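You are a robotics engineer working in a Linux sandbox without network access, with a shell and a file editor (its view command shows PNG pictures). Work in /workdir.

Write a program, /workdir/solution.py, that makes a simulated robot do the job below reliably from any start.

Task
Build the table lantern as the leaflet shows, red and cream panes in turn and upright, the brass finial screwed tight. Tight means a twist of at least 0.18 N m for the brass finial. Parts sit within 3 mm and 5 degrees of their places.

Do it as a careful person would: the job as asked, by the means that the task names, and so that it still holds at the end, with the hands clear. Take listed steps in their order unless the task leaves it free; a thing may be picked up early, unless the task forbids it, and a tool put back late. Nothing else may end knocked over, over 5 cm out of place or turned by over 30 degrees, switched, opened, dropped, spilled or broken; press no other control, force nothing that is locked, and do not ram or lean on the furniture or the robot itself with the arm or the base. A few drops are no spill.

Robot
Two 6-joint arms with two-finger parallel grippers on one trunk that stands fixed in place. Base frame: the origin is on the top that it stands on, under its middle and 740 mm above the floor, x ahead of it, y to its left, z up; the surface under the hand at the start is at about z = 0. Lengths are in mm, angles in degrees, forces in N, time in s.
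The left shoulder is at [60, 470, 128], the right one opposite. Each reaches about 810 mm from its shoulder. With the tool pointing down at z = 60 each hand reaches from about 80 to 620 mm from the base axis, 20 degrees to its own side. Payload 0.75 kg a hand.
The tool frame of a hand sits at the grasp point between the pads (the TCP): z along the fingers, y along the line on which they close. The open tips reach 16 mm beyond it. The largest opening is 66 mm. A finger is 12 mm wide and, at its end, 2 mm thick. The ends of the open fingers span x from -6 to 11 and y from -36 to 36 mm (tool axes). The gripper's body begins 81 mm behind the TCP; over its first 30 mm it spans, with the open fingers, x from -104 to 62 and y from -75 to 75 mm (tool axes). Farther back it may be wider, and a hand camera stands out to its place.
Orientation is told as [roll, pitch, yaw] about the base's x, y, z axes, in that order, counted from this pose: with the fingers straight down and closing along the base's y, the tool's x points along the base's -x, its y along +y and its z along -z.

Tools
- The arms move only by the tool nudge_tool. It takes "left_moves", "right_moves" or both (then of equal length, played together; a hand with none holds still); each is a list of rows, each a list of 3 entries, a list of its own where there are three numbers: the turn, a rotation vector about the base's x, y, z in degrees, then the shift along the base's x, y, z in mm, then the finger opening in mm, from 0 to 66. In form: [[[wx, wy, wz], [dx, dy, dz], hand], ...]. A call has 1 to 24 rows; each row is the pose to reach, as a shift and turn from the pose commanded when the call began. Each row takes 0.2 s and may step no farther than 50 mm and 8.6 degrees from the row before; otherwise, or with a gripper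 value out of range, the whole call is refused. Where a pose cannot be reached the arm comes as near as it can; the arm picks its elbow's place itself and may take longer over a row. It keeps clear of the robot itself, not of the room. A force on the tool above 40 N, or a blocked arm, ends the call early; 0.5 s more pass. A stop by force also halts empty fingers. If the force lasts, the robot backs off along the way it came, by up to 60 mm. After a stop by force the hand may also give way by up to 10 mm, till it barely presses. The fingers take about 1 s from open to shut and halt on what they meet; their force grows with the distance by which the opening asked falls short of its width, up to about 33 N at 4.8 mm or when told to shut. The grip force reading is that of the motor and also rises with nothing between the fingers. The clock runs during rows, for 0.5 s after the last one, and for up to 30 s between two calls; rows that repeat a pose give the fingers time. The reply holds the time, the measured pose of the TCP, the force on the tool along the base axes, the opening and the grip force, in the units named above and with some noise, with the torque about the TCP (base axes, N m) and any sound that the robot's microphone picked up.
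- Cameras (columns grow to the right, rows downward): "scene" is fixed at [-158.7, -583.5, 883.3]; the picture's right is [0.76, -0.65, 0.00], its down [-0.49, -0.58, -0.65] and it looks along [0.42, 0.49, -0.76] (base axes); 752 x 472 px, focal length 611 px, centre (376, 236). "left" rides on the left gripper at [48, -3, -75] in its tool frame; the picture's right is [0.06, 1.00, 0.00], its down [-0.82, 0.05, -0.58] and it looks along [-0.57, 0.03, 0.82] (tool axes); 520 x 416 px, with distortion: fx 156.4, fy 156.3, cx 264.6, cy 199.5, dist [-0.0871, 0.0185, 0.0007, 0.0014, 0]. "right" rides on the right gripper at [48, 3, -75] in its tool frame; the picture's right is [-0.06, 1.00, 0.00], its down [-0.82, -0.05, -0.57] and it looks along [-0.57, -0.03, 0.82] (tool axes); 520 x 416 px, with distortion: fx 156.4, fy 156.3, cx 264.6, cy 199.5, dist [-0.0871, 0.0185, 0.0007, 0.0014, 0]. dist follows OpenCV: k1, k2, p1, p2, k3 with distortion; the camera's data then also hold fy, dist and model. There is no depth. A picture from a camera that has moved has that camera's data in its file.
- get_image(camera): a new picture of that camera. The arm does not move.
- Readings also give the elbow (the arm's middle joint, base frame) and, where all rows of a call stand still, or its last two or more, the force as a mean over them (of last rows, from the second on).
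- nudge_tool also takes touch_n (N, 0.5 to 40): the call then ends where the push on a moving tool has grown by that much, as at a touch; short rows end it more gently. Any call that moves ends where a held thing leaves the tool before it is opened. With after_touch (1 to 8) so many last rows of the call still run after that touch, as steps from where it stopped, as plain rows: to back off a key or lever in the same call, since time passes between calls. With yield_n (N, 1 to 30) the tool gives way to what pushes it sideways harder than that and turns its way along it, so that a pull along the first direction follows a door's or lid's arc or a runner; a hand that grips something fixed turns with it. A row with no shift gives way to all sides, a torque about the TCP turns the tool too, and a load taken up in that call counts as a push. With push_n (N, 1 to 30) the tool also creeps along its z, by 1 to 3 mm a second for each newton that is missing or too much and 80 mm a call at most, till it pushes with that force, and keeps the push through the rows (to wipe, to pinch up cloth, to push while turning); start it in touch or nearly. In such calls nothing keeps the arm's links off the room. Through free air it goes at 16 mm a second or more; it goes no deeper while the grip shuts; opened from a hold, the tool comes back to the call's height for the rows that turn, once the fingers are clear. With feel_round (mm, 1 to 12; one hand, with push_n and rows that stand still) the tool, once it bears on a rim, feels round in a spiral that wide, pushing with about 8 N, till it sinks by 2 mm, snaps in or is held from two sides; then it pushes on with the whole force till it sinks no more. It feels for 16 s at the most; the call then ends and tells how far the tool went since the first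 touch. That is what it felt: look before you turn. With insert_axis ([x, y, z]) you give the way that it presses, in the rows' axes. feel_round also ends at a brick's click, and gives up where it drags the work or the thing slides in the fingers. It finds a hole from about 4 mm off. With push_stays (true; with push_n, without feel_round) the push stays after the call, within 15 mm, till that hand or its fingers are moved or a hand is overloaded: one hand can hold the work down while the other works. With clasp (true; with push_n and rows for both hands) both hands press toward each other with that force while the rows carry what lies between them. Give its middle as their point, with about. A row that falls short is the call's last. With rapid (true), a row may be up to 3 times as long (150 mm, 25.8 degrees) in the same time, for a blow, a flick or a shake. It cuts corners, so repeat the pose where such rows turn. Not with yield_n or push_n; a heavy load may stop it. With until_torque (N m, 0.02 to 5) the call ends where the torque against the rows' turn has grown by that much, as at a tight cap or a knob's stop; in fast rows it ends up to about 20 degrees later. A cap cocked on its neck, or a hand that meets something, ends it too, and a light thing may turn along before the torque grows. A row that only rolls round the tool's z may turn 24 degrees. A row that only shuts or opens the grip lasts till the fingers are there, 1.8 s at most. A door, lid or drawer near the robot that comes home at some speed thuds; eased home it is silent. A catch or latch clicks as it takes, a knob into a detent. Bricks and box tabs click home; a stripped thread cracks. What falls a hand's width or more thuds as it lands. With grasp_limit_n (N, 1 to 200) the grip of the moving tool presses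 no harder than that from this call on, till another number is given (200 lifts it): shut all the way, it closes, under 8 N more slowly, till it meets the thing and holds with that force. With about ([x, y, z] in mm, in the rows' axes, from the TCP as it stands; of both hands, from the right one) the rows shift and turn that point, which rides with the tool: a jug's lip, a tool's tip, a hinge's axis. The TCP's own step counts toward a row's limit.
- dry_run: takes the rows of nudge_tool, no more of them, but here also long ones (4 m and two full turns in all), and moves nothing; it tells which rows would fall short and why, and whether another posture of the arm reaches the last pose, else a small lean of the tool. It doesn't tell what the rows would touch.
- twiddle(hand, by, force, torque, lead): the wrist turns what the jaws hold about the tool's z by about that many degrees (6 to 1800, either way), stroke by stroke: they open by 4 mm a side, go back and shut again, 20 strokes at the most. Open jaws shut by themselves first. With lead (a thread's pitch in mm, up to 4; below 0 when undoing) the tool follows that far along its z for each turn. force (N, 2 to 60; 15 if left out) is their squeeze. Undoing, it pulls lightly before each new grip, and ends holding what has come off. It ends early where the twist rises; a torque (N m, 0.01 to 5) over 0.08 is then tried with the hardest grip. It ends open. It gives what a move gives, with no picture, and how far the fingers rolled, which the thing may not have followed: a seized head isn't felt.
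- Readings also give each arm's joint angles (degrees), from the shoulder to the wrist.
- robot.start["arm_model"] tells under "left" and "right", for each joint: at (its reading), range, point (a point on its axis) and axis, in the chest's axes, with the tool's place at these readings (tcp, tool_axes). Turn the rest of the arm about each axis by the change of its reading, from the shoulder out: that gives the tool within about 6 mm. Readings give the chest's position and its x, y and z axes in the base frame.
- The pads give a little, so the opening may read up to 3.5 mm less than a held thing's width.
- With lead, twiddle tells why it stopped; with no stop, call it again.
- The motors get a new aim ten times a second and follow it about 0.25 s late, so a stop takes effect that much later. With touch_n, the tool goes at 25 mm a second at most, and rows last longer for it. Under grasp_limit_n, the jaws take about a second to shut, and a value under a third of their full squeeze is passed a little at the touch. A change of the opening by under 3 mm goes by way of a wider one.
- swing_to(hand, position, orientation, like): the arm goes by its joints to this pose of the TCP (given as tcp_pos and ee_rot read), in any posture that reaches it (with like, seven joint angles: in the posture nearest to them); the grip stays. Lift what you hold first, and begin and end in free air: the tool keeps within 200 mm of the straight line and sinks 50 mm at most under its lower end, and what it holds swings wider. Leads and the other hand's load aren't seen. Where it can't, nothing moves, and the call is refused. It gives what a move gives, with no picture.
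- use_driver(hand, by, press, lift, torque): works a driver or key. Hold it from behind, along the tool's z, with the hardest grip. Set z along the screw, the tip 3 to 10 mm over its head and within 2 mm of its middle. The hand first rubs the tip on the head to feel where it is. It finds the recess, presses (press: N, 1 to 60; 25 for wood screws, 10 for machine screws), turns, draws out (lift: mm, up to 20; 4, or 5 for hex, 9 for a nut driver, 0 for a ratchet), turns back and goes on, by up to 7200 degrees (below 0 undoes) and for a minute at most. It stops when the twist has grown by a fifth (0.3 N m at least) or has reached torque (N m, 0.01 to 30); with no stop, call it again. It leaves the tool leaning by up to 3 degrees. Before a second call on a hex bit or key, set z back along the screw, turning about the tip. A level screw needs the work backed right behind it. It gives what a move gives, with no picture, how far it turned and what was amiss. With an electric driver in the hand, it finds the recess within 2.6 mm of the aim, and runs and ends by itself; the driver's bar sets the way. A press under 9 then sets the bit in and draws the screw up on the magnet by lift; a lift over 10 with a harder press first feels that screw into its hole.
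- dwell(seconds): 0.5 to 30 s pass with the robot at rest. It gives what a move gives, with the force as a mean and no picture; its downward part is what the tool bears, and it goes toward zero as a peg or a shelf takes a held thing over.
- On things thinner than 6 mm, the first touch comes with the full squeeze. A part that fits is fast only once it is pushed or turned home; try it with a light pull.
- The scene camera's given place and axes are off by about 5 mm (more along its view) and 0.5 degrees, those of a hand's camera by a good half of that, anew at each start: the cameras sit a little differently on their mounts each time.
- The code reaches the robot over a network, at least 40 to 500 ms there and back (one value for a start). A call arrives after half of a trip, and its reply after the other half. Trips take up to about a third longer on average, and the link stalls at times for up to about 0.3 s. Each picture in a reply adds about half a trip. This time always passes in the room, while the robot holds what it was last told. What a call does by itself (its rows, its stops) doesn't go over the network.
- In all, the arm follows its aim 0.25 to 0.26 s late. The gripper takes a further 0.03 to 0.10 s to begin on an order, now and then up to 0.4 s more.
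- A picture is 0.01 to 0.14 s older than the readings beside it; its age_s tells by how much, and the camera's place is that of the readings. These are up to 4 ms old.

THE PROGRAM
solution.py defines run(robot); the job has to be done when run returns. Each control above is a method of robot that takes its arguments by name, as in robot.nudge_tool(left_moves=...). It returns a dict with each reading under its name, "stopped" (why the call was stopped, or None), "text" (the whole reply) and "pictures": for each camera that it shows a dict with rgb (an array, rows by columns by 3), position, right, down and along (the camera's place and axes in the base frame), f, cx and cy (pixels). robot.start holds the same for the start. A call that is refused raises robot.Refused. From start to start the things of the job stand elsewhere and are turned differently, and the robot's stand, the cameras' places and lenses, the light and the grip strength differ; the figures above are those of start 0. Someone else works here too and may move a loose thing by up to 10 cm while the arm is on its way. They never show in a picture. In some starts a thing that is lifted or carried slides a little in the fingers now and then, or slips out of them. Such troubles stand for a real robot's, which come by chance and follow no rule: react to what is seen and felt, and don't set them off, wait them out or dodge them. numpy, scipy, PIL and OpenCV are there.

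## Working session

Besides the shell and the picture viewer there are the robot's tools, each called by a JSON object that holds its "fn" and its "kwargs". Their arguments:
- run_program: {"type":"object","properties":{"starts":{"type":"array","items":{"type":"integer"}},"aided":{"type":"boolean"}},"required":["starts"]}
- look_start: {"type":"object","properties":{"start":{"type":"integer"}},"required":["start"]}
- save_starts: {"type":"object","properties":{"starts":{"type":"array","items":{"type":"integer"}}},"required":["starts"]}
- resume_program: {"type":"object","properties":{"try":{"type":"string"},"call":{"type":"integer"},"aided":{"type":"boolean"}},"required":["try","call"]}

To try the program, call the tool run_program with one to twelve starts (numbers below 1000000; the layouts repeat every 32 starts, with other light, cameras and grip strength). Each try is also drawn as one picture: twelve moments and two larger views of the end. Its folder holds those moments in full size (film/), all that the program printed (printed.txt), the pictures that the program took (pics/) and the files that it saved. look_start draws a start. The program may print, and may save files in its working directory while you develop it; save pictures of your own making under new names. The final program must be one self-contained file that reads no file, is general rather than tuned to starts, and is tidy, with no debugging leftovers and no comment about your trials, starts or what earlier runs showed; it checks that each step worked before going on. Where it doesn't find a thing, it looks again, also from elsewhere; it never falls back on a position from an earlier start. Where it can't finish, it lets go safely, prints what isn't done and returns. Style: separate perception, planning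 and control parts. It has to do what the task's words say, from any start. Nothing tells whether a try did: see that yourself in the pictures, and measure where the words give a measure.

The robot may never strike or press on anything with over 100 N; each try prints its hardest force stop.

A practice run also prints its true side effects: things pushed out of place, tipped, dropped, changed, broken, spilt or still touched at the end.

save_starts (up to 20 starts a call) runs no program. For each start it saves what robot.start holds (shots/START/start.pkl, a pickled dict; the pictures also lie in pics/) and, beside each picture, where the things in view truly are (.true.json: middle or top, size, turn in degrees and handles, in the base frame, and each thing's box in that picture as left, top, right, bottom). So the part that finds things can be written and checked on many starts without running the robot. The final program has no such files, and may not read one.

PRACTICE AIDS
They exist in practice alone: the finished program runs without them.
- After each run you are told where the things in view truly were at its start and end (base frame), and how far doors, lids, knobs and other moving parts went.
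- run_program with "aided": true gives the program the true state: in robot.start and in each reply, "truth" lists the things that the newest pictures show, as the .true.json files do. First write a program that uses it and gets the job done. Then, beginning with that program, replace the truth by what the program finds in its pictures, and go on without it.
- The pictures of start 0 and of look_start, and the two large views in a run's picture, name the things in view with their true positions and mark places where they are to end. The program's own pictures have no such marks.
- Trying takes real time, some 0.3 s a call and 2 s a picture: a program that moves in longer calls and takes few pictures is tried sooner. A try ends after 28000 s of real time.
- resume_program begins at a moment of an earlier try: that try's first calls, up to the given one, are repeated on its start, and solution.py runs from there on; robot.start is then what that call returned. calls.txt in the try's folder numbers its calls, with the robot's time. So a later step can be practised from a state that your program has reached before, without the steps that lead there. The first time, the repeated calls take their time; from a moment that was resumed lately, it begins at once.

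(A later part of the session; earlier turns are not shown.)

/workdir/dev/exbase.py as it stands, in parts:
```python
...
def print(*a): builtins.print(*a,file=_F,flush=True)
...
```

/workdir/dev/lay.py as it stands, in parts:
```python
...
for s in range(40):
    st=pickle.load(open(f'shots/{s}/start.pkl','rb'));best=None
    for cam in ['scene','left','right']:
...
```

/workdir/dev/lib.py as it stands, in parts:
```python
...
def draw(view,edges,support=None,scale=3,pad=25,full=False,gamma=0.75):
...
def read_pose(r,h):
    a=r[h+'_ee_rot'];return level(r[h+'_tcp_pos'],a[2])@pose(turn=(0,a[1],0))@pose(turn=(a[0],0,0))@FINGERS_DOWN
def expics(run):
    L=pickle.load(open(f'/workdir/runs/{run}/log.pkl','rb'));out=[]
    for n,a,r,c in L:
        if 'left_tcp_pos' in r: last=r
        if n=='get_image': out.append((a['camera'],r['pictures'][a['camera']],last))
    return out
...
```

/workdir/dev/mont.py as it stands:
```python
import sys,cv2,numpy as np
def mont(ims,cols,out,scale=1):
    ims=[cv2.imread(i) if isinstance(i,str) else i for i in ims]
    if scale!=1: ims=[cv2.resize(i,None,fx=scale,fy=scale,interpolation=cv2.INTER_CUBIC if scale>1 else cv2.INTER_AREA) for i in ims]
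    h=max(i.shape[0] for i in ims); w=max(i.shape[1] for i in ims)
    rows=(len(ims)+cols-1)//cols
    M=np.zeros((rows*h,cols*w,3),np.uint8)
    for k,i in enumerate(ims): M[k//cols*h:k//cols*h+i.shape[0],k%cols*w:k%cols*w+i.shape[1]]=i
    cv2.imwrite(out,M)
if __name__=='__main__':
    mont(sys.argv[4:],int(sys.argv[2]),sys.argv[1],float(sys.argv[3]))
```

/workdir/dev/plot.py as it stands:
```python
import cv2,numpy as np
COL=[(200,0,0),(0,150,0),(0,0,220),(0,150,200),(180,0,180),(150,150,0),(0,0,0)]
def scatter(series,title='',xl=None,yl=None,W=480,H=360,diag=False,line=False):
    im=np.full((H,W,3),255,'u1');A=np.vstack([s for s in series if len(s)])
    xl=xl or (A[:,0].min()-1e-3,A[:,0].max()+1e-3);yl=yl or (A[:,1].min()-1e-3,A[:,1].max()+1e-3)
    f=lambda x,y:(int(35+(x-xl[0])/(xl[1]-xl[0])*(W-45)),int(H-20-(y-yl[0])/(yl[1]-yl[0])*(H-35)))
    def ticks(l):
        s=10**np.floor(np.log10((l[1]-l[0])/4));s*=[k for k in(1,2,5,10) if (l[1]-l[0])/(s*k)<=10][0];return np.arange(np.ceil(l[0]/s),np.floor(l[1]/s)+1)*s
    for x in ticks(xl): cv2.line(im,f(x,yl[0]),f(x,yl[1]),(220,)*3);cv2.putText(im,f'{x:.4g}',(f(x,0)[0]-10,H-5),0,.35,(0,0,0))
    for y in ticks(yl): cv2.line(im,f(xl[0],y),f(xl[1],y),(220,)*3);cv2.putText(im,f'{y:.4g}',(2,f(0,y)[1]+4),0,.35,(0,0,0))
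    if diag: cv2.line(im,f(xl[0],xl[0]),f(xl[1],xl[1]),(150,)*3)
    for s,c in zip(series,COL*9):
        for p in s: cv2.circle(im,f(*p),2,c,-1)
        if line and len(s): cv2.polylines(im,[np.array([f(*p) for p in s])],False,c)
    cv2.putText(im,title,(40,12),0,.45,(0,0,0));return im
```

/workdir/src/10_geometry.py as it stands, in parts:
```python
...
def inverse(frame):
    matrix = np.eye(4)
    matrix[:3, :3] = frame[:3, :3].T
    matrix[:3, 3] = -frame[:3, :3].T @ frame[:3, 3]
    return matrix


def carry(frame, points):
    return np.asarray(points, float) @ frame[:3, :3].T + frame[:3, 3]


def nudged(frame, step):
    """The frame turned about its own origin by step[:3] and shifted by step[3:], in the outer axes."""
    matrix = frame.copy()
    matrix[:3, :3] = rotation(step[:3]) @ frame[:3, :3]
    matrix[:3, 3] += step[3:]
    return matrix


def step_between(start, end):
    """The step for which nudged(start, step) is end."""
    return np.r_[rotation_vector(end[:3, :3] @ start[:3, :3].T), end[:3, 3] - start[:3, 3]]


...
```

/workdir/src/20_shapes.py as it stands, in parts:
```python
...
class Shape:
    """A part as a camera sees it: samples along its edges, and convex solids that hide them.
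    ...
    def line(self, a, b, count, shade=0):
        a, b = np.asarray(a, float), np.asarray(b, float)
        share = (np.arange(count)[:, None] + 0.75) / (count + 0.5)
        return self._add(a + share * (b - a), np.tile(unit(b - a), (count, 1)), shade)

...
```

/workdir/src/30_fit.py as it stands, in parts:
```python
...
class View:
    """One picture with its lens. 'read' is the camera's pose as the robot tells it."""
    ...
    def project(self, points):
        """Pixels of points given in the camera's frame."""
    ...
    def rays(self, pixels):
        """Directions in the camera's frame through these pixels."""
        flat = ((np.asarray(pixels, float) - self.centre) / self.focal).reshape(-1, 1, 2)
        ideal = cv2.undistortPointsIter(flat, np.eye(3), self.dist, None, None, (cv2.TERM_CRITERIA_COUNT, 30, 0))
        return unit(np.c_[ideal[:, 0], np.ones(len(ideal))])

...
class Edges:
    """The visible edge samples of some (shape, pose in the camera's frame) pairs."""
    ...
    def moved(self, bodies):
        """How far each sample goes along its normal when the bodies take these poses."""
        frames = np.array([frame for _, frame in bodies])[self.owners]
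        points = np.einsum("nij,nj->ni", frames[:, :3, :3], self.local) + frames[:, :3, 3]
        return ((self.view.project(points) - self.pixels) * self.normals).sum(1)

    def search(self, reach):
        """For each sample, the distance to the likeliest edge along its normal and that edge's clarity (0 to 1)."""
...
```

View /workdir/v/a.png

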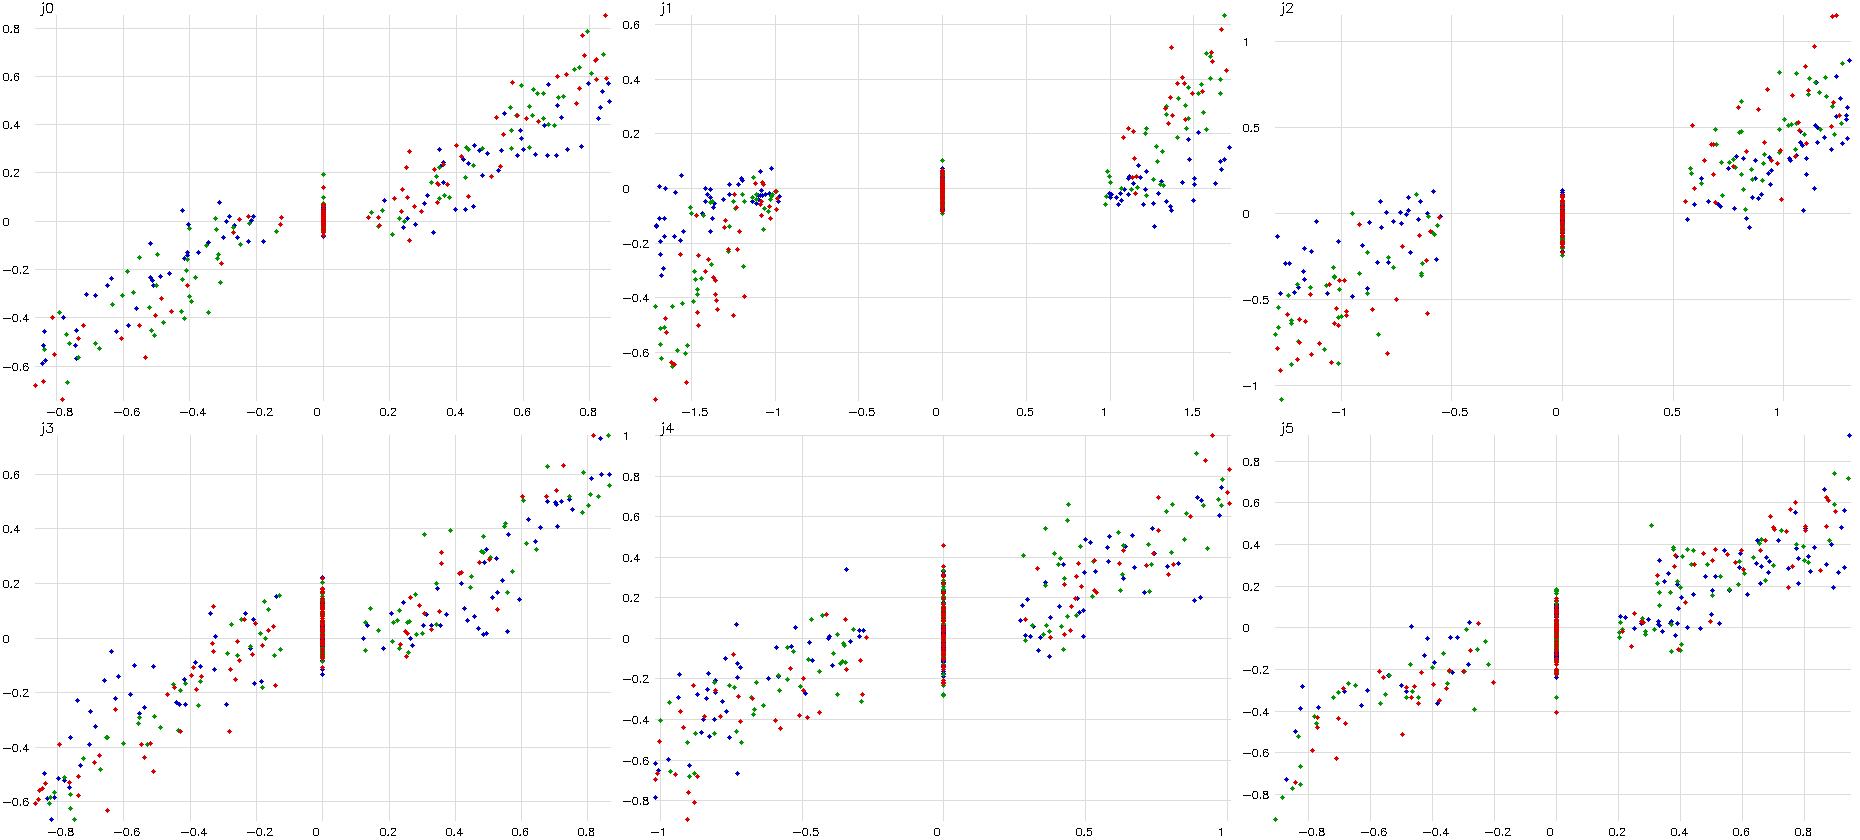

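```bash
cd /workdir; cat > dev/cal6.py <<'E'
from lib import *
from plot import *
ims=[]
run='runs/007_start1'
L=[l for l in pickle.load(open(run+'/log.pkl','rb')) if len(l)>4]
for h,j in [('left',0),('left',2),('right',3),('right',4),('right',5)]:
    C=np.mean([l[5][h]-l[4][h][-1] for l in L[:4]],0)
    M=L[4:64]
    ims.append(scatter([np.array([(i,l[5][h][j]) for i,l in enumerate(M)]),np.array([p for i,l in enumerate(M) if l[4] for p in [(i-.9,l[4][h][0][j]+C[j]),(i-.9+.12*(len(l[4][h])-2),l[4][h][0][j]+C[j]),(i-.4,l[4][h][-1][j]+C[j]),(i,l[4][h][-1][j]+C[j])]])],f'{h}{j}',W=1900,H=260,line=True))
    q=np.array([l[5][h][j] for l in M]);P=np.linspace(.08,.8,500);a=np.abs(np.exp(2j*np.pi*q[None]/P[:,None]).mean(1));print(h,j,P[a.argmax()],a.max())
mont(ims,1,'v/a.png')
E
python3 dev/cal6.py
```

```text
left 0 0.0901002004008016 0.22952418667733296
left 2 0.42484969939879763 0.3137619225397677
right 3 0.5244088176352706 0.39394727967658916
right 4 0.17234468937875752 0.26848476394338844
right 5 0.14637274549098195 0.3577663981483129
```

View /workdir/v/a.png

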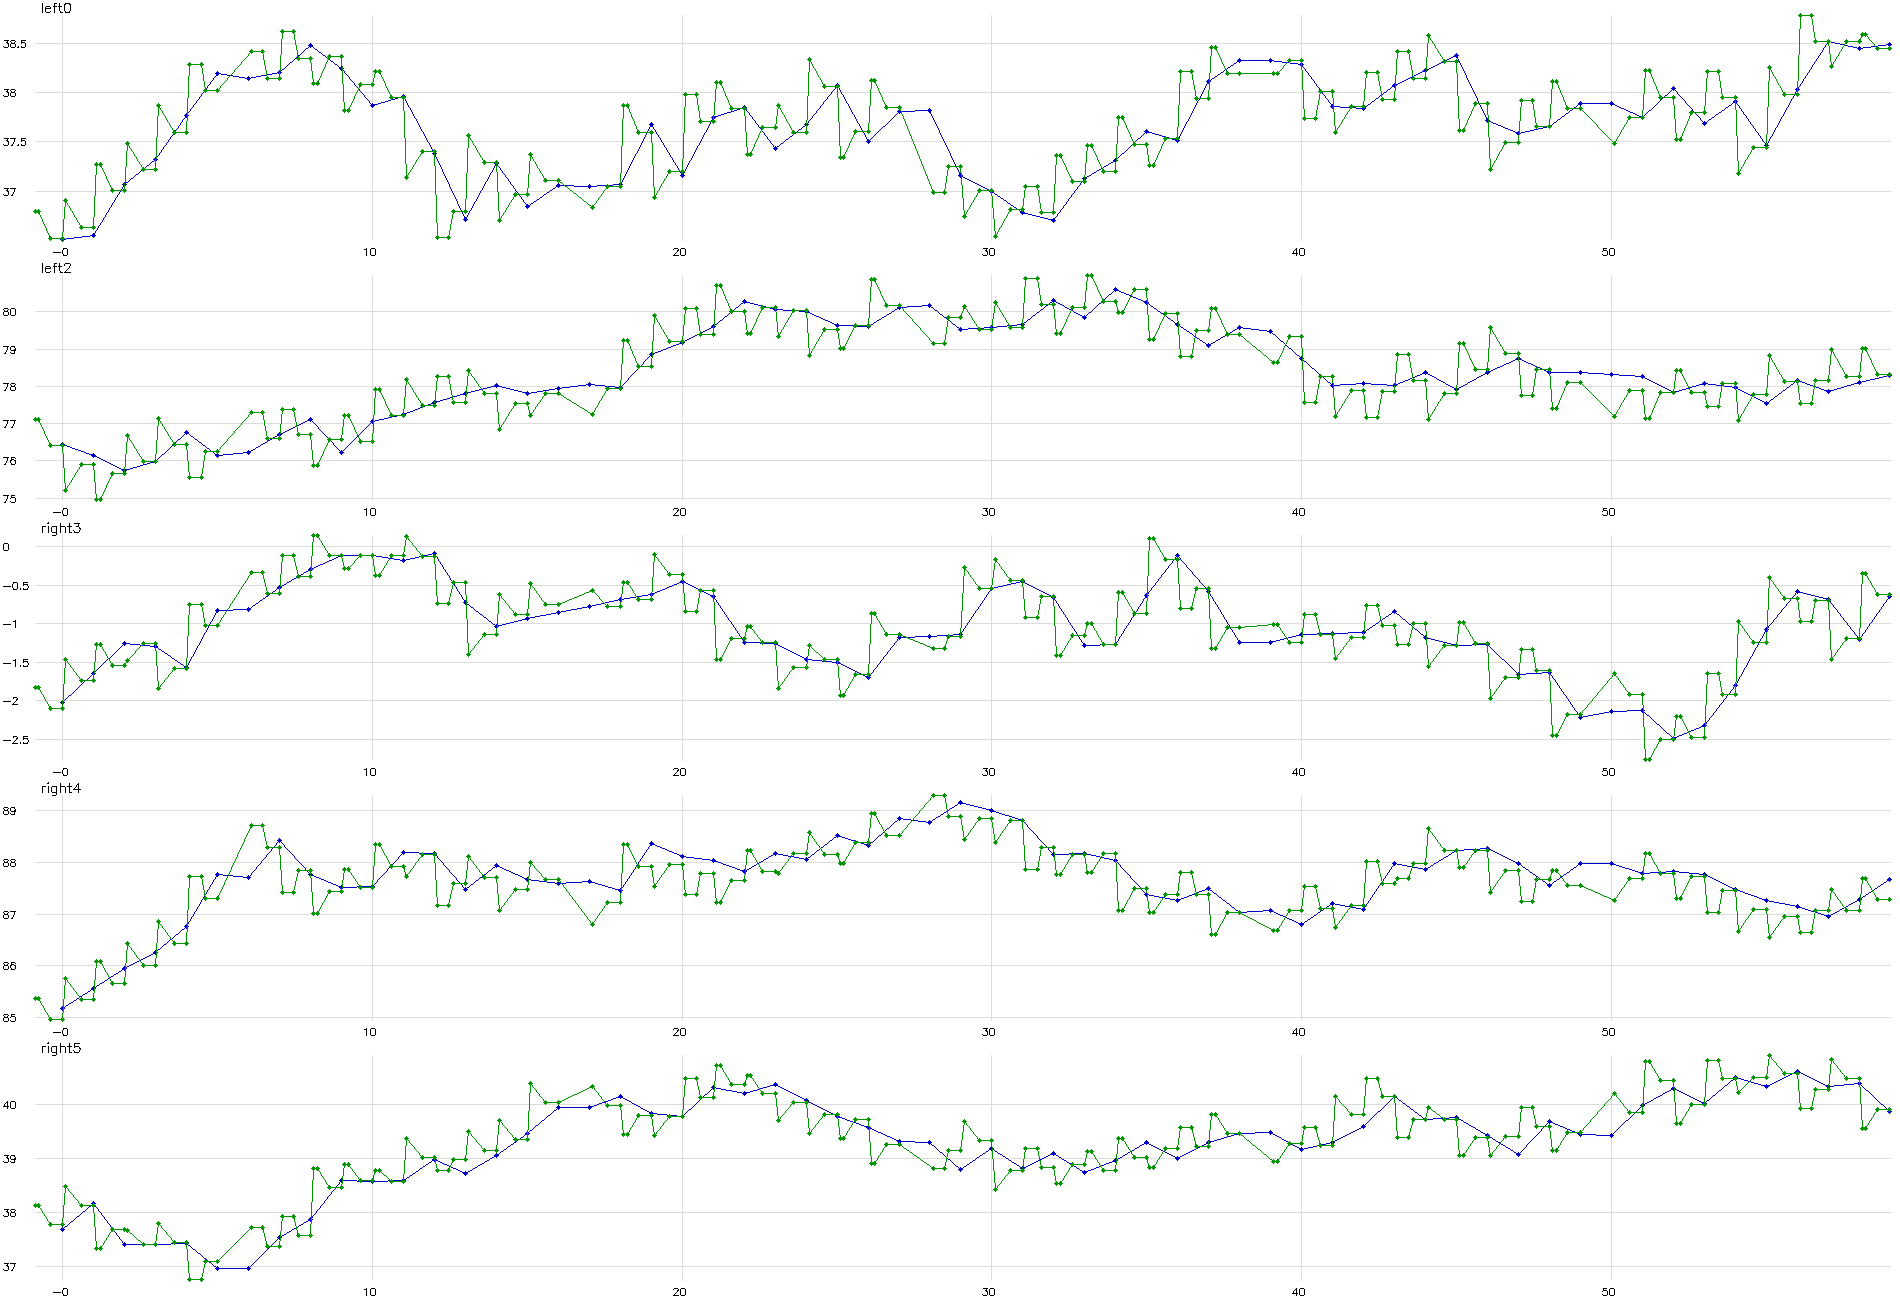

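```bash
cd /workdir; cat > dev/fing.py <<'E'
from lib import *
from scipy.optimize import least_squares
def M0of(st,h): return inverse(read_pose(st,h))@View(st['pictures'][h]).read
Ms={h:[] for h in('left','right')};ST={}
for s in range(40):
    ST[s]=st=pickle.load(open(f'shots/{s}/start.pkl','rb'))
    for h in Ms: Ms[h].append(M0of(st,h))
M0={}
for h in Ms:
    d=np.array([step_between(Ms[h][0],m) for m in Ms[h]]);M0[h]=nudged(Ms[h][0],d.mean(0));print(h,M0[h].round(4).tolist(),d.std(0))
st=ST[0];v=View(st['pictures']['left']);M=nudged(M0['left'],np.array([0,0,0,-.9,1.25,3.]))
def bp(uv,dy):
    r=M[:3,:3]@v.rays([np.array(uv)/1.9-.25])[0];p=M[:3,3]+r*(-33-dy-M[1,3])/r[1];return [p[0],dy,p[2]]
G=np.array([[bp((385,316),3),bp((130,375),18)],[bp((394,317),0),bp((398,338),0)],[bp((396,346),0),bp((284,615),5)],[bp((314,406),2),bp((244,453),3)],[bp((108,511),6),bp((188,565),6)]])
print(G)
def shape(G,w,sh=0):
    s=Shape()
    for side in(1,-1):
        for a,b in G:
            f=lambda p:(p[0],side*(w/2+p[1]),p[2])
            s.line(f(a),f(b),14)
    return s
items=[]
for s in range(4):
    for cam,p,r in expics(f'005_start{s}'): items.append([View(p),r[cam+'_width'],(s,cam)])
for s in range(4,40):
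    for h in M0: items.append([View(ST[s]['pictures'][h]),ST[s][h+'_width'],(s,h)])
keys=sorted({i[2] for i in items});Xs={k:np.zeros(6) for k in keys};sp=np.array([.3,.3,.3,3,3,3])
def refit(G):
    for v,w,k in items:
        if w<60: continue
        S=shape(G,w);pl=lambda x:[(S,inverse(nudged(M0[k[1]],x)))]
        f=max((Fit(v,pl,sp,s0,reaches=(14,10,6,3,2)) for s0 in [Xs[k]]+[np.r_[0,0,0,e*a] for e in np.eye(3) for a in(-3,3)]),key=lambda f:f.quality);Xs[k]=f.x;Q[k]=f.quality
Q={}
for rnd,rcs in enumerate([(10,8,6,5,4,3,3),(4,3,2,2)]):
  refit(G);print(np.sort(list(Q.values()))[::8])
  for rc in rcs:
    n=G.size;N=n+6*len(keys);H=np.zeros((N,N));g=np.zeros(N);H[:n,:n]=np.eye(n)*.3;rs=[]
    for i,k in enumerate(keys): sl=slice(n+6*i,n+6*i+6);H[sl,sl]+=np.diag(sp**-2);g[sl]-=Xs[k]/sp**2
    for v,w,k in items:
        T=inverse(nudged(M0[k[1]],Xs[k]));S=shape(G,w);e=Edges(v,[(S,T)]);gap,cl=e.search(rc)
        A=[((v.project(carry(T,shape(G+d.reshape(G.shape),w).fixed[e.kept,:3]))-e.pixels)*e.normals).sum(1)/.01 for d in np.eye(n)*.01]
        A+=[e.moved([(S,inverse(nudged(M0[k[1]],Xs[k]+d)))])/.01 for d in np.eye(6)*.01]
        A=np.array(A).T;wt=cl/(1+(gap/(rc/2))**2)**1.5;ix=np.r_[np.arange(n),n+6*keys.index(k)+np.arange(6)]
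        H[np.ix_(ix,ix)]+=A.T@(A*wt[:,None]);g[ix]+=A.T@(wt*gap);rs.append(np.median(abs(gap[cl>.3])))
    d=np.linalg.solve(H,g);G=G+d[:n].reshape(G.shape)
    for i,k in enumerate(keys): Xs[k]=Xs[k]+d[n+6*i:n+6*i+6]
  print(np.percentile(rs,[10,50,90,100]))
print(G.round(2).tolist());A=np.array(list(Xs.values()));print(A.mean(0),A.std(0),A.min(0),A.max(0))
for k in [(0,'left'),(0,'right'),(38,'left'),(38,'right'),(4,'left'),(8,'left')]: print(k,Xs[k],M0[k[1]][:3,3]+Xs[k][3:])
mont([draw(v,Edges(v,[(shape(G,w),inverse(nudged(M0[k[1]],Xs[k])))]),scale=1.2,full=True,gamma=.6) for v,w,k in items[0:8:3]+items[21:28:3]],3,'v/a.png')
pickle.dump((G,Xs,M0),open('dev/fing.pkl','wb'))
E
time python3 dev/fing.py
```

```text
left [[0.0599, -0.8167, -0.574, 47.5222], [0.9982, 0.049, 0.0344, -2.9226], [0.0001, -0.575, 0.8182, -75.9417], [0.0, 0.0, 0.0, 1.0]] [0.06 0.05 0.07 0.43 0.33 0.21]
right [[-0.0596, -0.8167, -0.574, 47.3863], [0.9982, -0.0488, -0.0343, 2.9063], [0.0, -0.575, 0.8181, -74.5428], [0.0, 0.0, 0.0, 1.0]] [0.05 0.06 0.07 0.49 0.55 0.22]
[[[  8.82   3.    11.98]
  [ 23.45  18.   -43.07]]

 [[  8.86   0.    11.42]
  [  1.25   0.    12.17]]

 [[ -0.13   0.     9.34]
  [-19.44   5.   -57.09]]

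 [[  9.69   2.   -31.93]
  [ 13.93   3.   -47.22]]

 [[ 18.79   6.   -58.99]
  [  5.98   6.   -58.86]]]
[0.48 0.55 0.57 0.59 0.59 0.6  0.61 0.61 0.62 0.63]
[0.13 0.18 0.23 0.34]
[0.74 0.79 0.83 0.85 0.86 0.86 0.87 0.88 0.88 0.89]
[0.12 0.16 0.2  0.26]
[[[9.27, 3.38, 12.21], [19.82, 26.44, -40.84]], [[9.17, -0.11, 15.0], [1.48, -0.09, 15.21]], [[-2.84, 0.45, 10.21], [-26.44, 6.97, -54.81]], [[8.18, 4.53, -30.59], [11.16, 6.39, -46.7]], [[18.54, 7.44, -56.24], [5.98, 7.27, -56.32]]]
[-0.03  0.   -0.07 -0.    0.27  0.  ] [0.13 0.14 0.14 2.27 1.58 2.82] [-0.28 -0.33 -0.42 -4.91 -3.38 -9.65] [0.33 0.28 0.27 5.12 5.21 6.13]
(0, 'left') [-0.03  0.1  -0.19 -1.49  1.11  5.25] [ 46.03  -1.81 -70.69]
(0, 'right') [ 0.02 -0.24 -0.03  1.54  0.58  3.1 ] [ 48.92   3.48 -71.44]
(38, 'left') [ 0.11 -0.24 -0.13 -3.43 -1.27  2.85] [ 44.09  -4.19 -73.09]
(38, 'right') [-0.27  0.    0.02 -0.62  1.58 -1.09] [ 46.76   4.49 -75.64]
(4, 'left') [ 0.05  0.13  0.01  2.66 -1.03 -0.3 ] [ 50.19  -3.96 -76.24]
(8, 'left') [ 0.   -0.03 -0.08  1.64  2.81  3.  ] [ 49.16  -0.11 -72.95]
real	0m26.734s
user	0m25.591s
sys	0m0.991s
```

View /workdir/v/a.png

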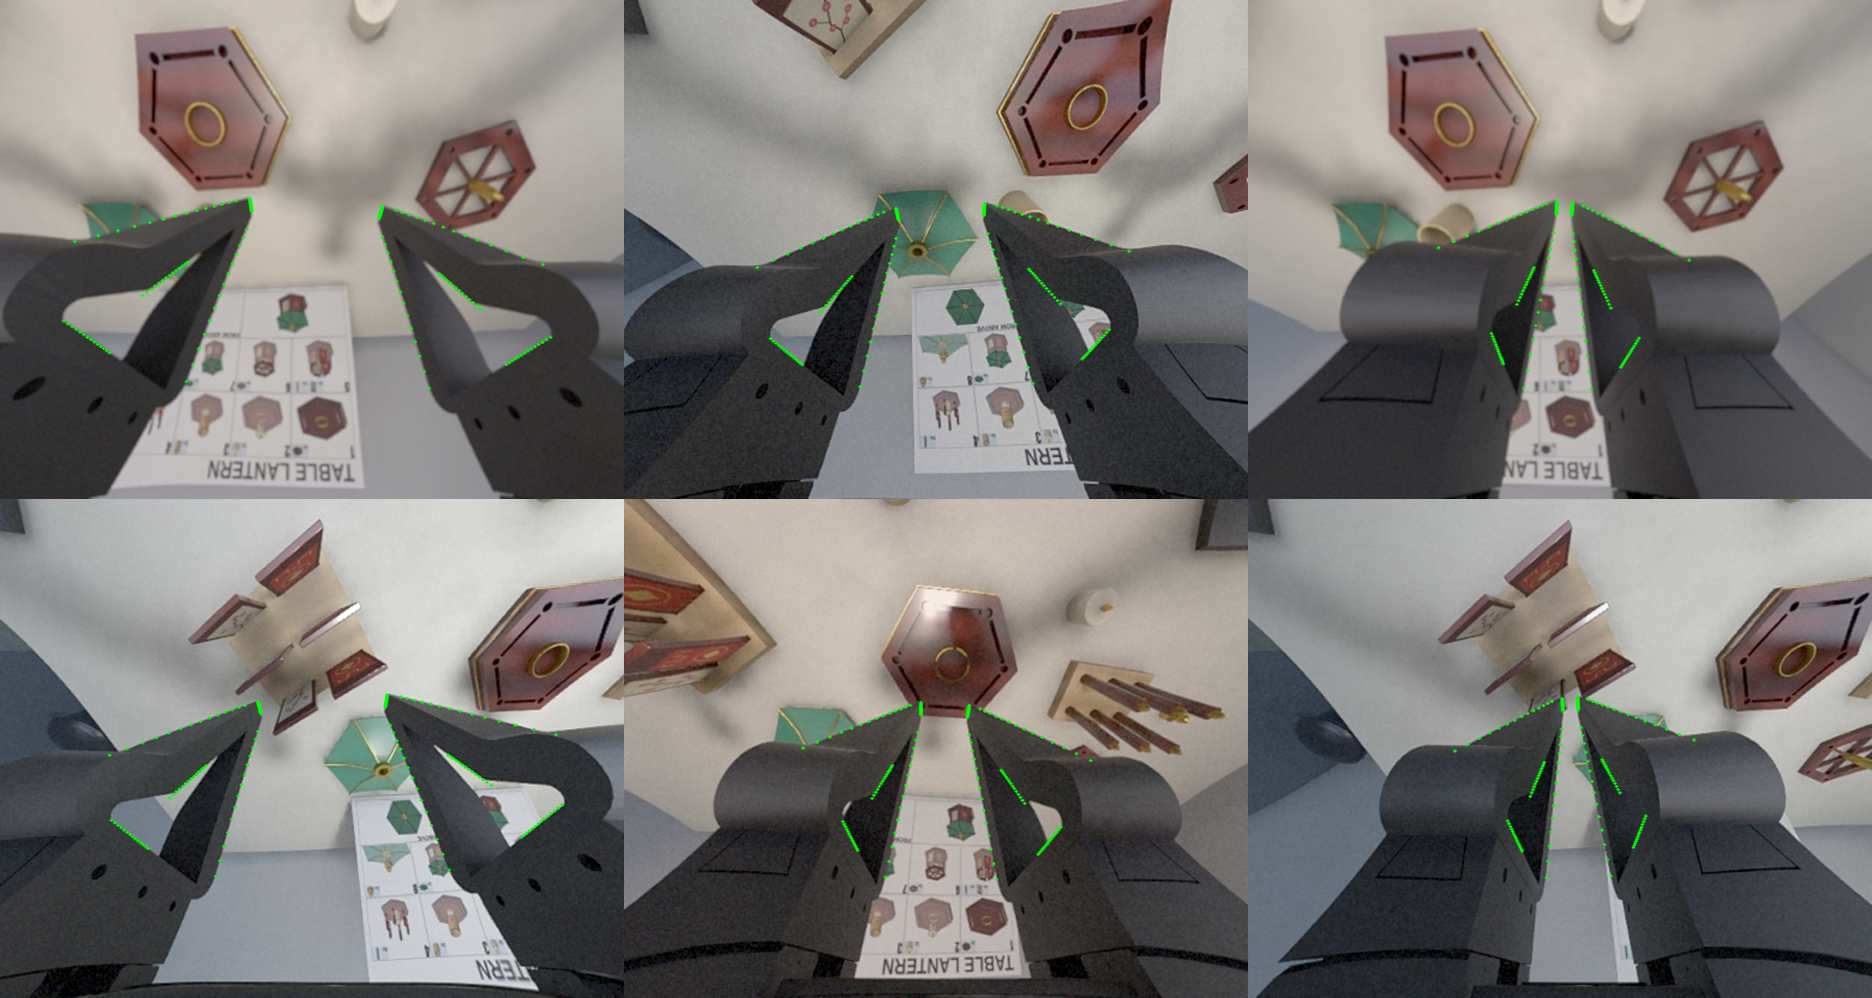

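```bash
cd /workdir; ls; ls src dev runs; cat src/00_head.py src/10_geometry.py src/20_shapes.py
```

```text
dev
pics
runs
shots
solution.py
src
start0
v
dev:
bases.pkl
cal1.pkl
cal1.py
cal2.pkl
cal2.py
cal3.py
cal4.py
cal5.py
cal6.py
exbase.py
fing.pkl
fing.py
geo.py
kin.py
lay.py
lib.py
mont.py
plot.py

runs:
003_start1
004_start0
005_start0
005_start1
005_start2
005_start3
006_start0
006_start38
006_start4
006_start8
007_start1
007_start2

src:
00_head.py
10_geometry.py
20_shapes.py
30_fit.py
"""Builds the table lantern: candle, shade, six posts, six panes, crown frame, roof and finial.

Lengths are in mm and angles in degrees. A pose is a 4 x 4 matrix.
"""
import cv2
import numpy as np
from scipy import ndimage

cv2.setNumThreads(1)
# ======================================================================================
# Geometry
# ======================================================================================

X, Y, Z = np.eye(3)
FINGERS_DOWN = np.diag([-1.0, 1.0, -1.0, 1.0])
norm = np.linalg.norm


def unit(v):
    v = np.asarray(v, float)
    return v / np.maximum(norm(v, axis=-1, keepdims=True), 1e-12)


def wrap(angle, period=360.0):
    return (angle + period / 2) % period - period / 2


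def heading(v):
    return float(np.degrees(np.arctan2(v[1], v[0])))


def polar(radius, angle, z=0.0):
    return np.array([radius * np.cos(np.radians(angle)), radius * np.sin(np.radians(angle)), z])


def rotation(vector):
    return cv2.Rodrigues(np.radians(np.asarray(vector, float)))[0]


def rotation_vector(matrix):
    return np.degrees(cv2.Rodrigues(np.ascontiguousarray(matrix[:3, :3]))[0].ravel())


def pose(position=(0, 0, 0), turn=(0, 0, 0)):
    matrix = np.eye(4)
    matrix[:3, :3] = rotation(turn)
    matrix[:3, 3] = position
    return matrix


def level(position=(0, 0, 0), yaw=0.0):
    return pose(position, (0, 0, yaw))


def raised(frame, height):
    return level((0, 0, height)) @ frame


def inverse(frame):
    matrix = np.eye(4)
    matrix[:3, :3] = frame[:3, :3].T
    matrix[:3, 3] = -frame[:3, :3].T @ frame[:3, 3]
    return matrix


def carry(frame, points):
    return np.asarray(points, float) @ frame[:3, :3].T + frame[:3, 3]


def nudged(frame, step):
    """The frame turned about its own origin by step[:3] and shifted by step[3:], in the outer axes."""
    matrix = frame.copy()
    matrix[:3, :3] = rotation(step[:3]) @ frame[:3, :3]
    matrix[:3, 3] += step[3:]
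    return matrix


def step_between(start, end):
    """The step for which nudged(start, step) is end."""
    return np.r_[rotation_vector(end[:3, :3] @ start[:3, :3].T), end[:3, 3] - start[:3, 3]]


def yaw_of(frame):
    return heading(frame[:3, 0])


def tilt_of(frame):
    return float(np.degrees(np.arccos(np.clip(frame[2, 2], -1, 1))))


def turn_onto(a, b):
    """The smallest rotation vector that takes direction a to direction b."""
    axis = np.cross(a, b)
    return unit(axis) * np.degrees(np.arctan2(norm(axis), np.dot(a, b)))
# ======================================================================================
# Perception: models of the parts
# ======================================================================================

FACES = 14


def hexagon(radius, z):
    return np.array([polar(radius, a, z) for a in range(0, 360, 60)])


def rectangle(length, width, z):
    return np.array([(sx * length / 2, sy * width / 2, z) for sx, sy in ((1, 1), (-1, 1), (-1, -1), (1, -1))])


class Shape:
    """A part as a camera sees it: samples along its edges, and convex solids that hide them.

    A sample is a point, its tangent and a shade. Seen from above, outlines run anticlockwise;
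    the shade is 1 where the inside is the darker side, -1 where it is the lighter, 0 for either.
    """

    def __init__(self):
        self.fixed = np.zeros((0, 7))
        self.girths = np.zeros((0, 4))
        self.solids = np.zeros((0, FACES, 4))

    def _add(self, points, tangents, shade):
        self.fixed = np.vstack([self.fixed, np.c_[points, tangents, np.full(len(points), shade)]])
        return self

    def line(self, a, b, count, shade=0):
        a, b = np.asarray(a, float), np.asarray(b, float)
        share = (np.arange(count)[:, None] + 0.75) / (count + 0.5)
        return self._add(a + share * (b - a), np.tile(unit(b - a), (count, 1)), shade)

    def outline(self, corners, counts, shade=0):
        for a, b, count in zip(corners, np.roll(corners, -1, 0), np.resize(counts, len(corners))):
            self.line(a, b, count, shade)
        return self

    def circle(self, centre, radius, count, shade=0):
        spokes = np.array([polar(1, a) for a in np.arange(count) * 360 / count])
        return self._add(centre + radius * spokes, np.cross(Z, spokes), shade)

    def flank(self, low, high, count, shade=0):
        """The outline of a cone round the z axis between two (radius, z) pairs."""
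        share = (np.arange(count)[:, None] + 0.75) / (count + 0.5)
        rings = np.array(low) + share * np.subtract(high, low)
        slope = (high[0] - low[0]) / (high[1] - low[1])
        self.girths = np.vstack([self.girths, np.c_[rings, np.full(count, slope), np.full(count, shade)]])
        return self

    def prism(self, corners, bottom, inset=0.3):
        """A solid that reaches from a level convex outline down to z = bottom."""
        normals = unit(np.cross(np.roll(corners, -1, 0) - corners, Z))
        planes = np.vstack([np.c_[normals, (normals * corners).sum(1)], [*Z, corners[0][2]], [*-Z, -bottom]])
        planes[:, 3] -= inset
        self.solids = np.concatenate([self.solids, np.resize(planes, (1, FACES, 4))])
        return self

    def drum(self, radius, bottom, top):
        return self.prism(np.array([polar(radius, a, top) for a in range(0, 360, 30)]), bottom)

    def samples(self, eye):
        """All samples for a camera at this place in the part's own frame."""
        if not len(self.girths):
            return self.fixed
        radius, z, slope, shade = self.girths.T
        cosine = (radius + slope * (eye[2] - z)) / max(np.hypot(eye[0], eye[1]), 1e-6)
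        found = [self.fixed]
        for side in (1, -1):
            angle = np.arctan2(eye[1], eye[0]) + side * np.arccos(np.clip(cosine, -1, 1))
            c, s = np.cos(angle), np.sin(angle)
            tangents = side * unit(np.c_[slope * c, slope * s, np.ones_like(c)])
            found.append(np.c_[radius * c, radius * s, z, tangents, shade][np.abs(cosine) < 0.95])
        return np.vstack(found)

    def hides(self, eye, points):
        """Which of the points lie behind the solids, all in the part's own frame."""
        if not len(self.solids):
            return np.zeros(len(points), bool)
        room = (self.solids[..., 3] - self.solids[..., :3] @ eye)[..., None]
        rate = self.solids[..., :3] @ (points - eye).T + 1e-9
        crossing = room / rate
        enter = np.where(rate < 0, crossing, 0).max(1)
        leave = np.where(rate > 0, crossing, 1).min(1)
        return (np.maximum(enter, 0) < np.minimum(leave, 1)).any(0)
```

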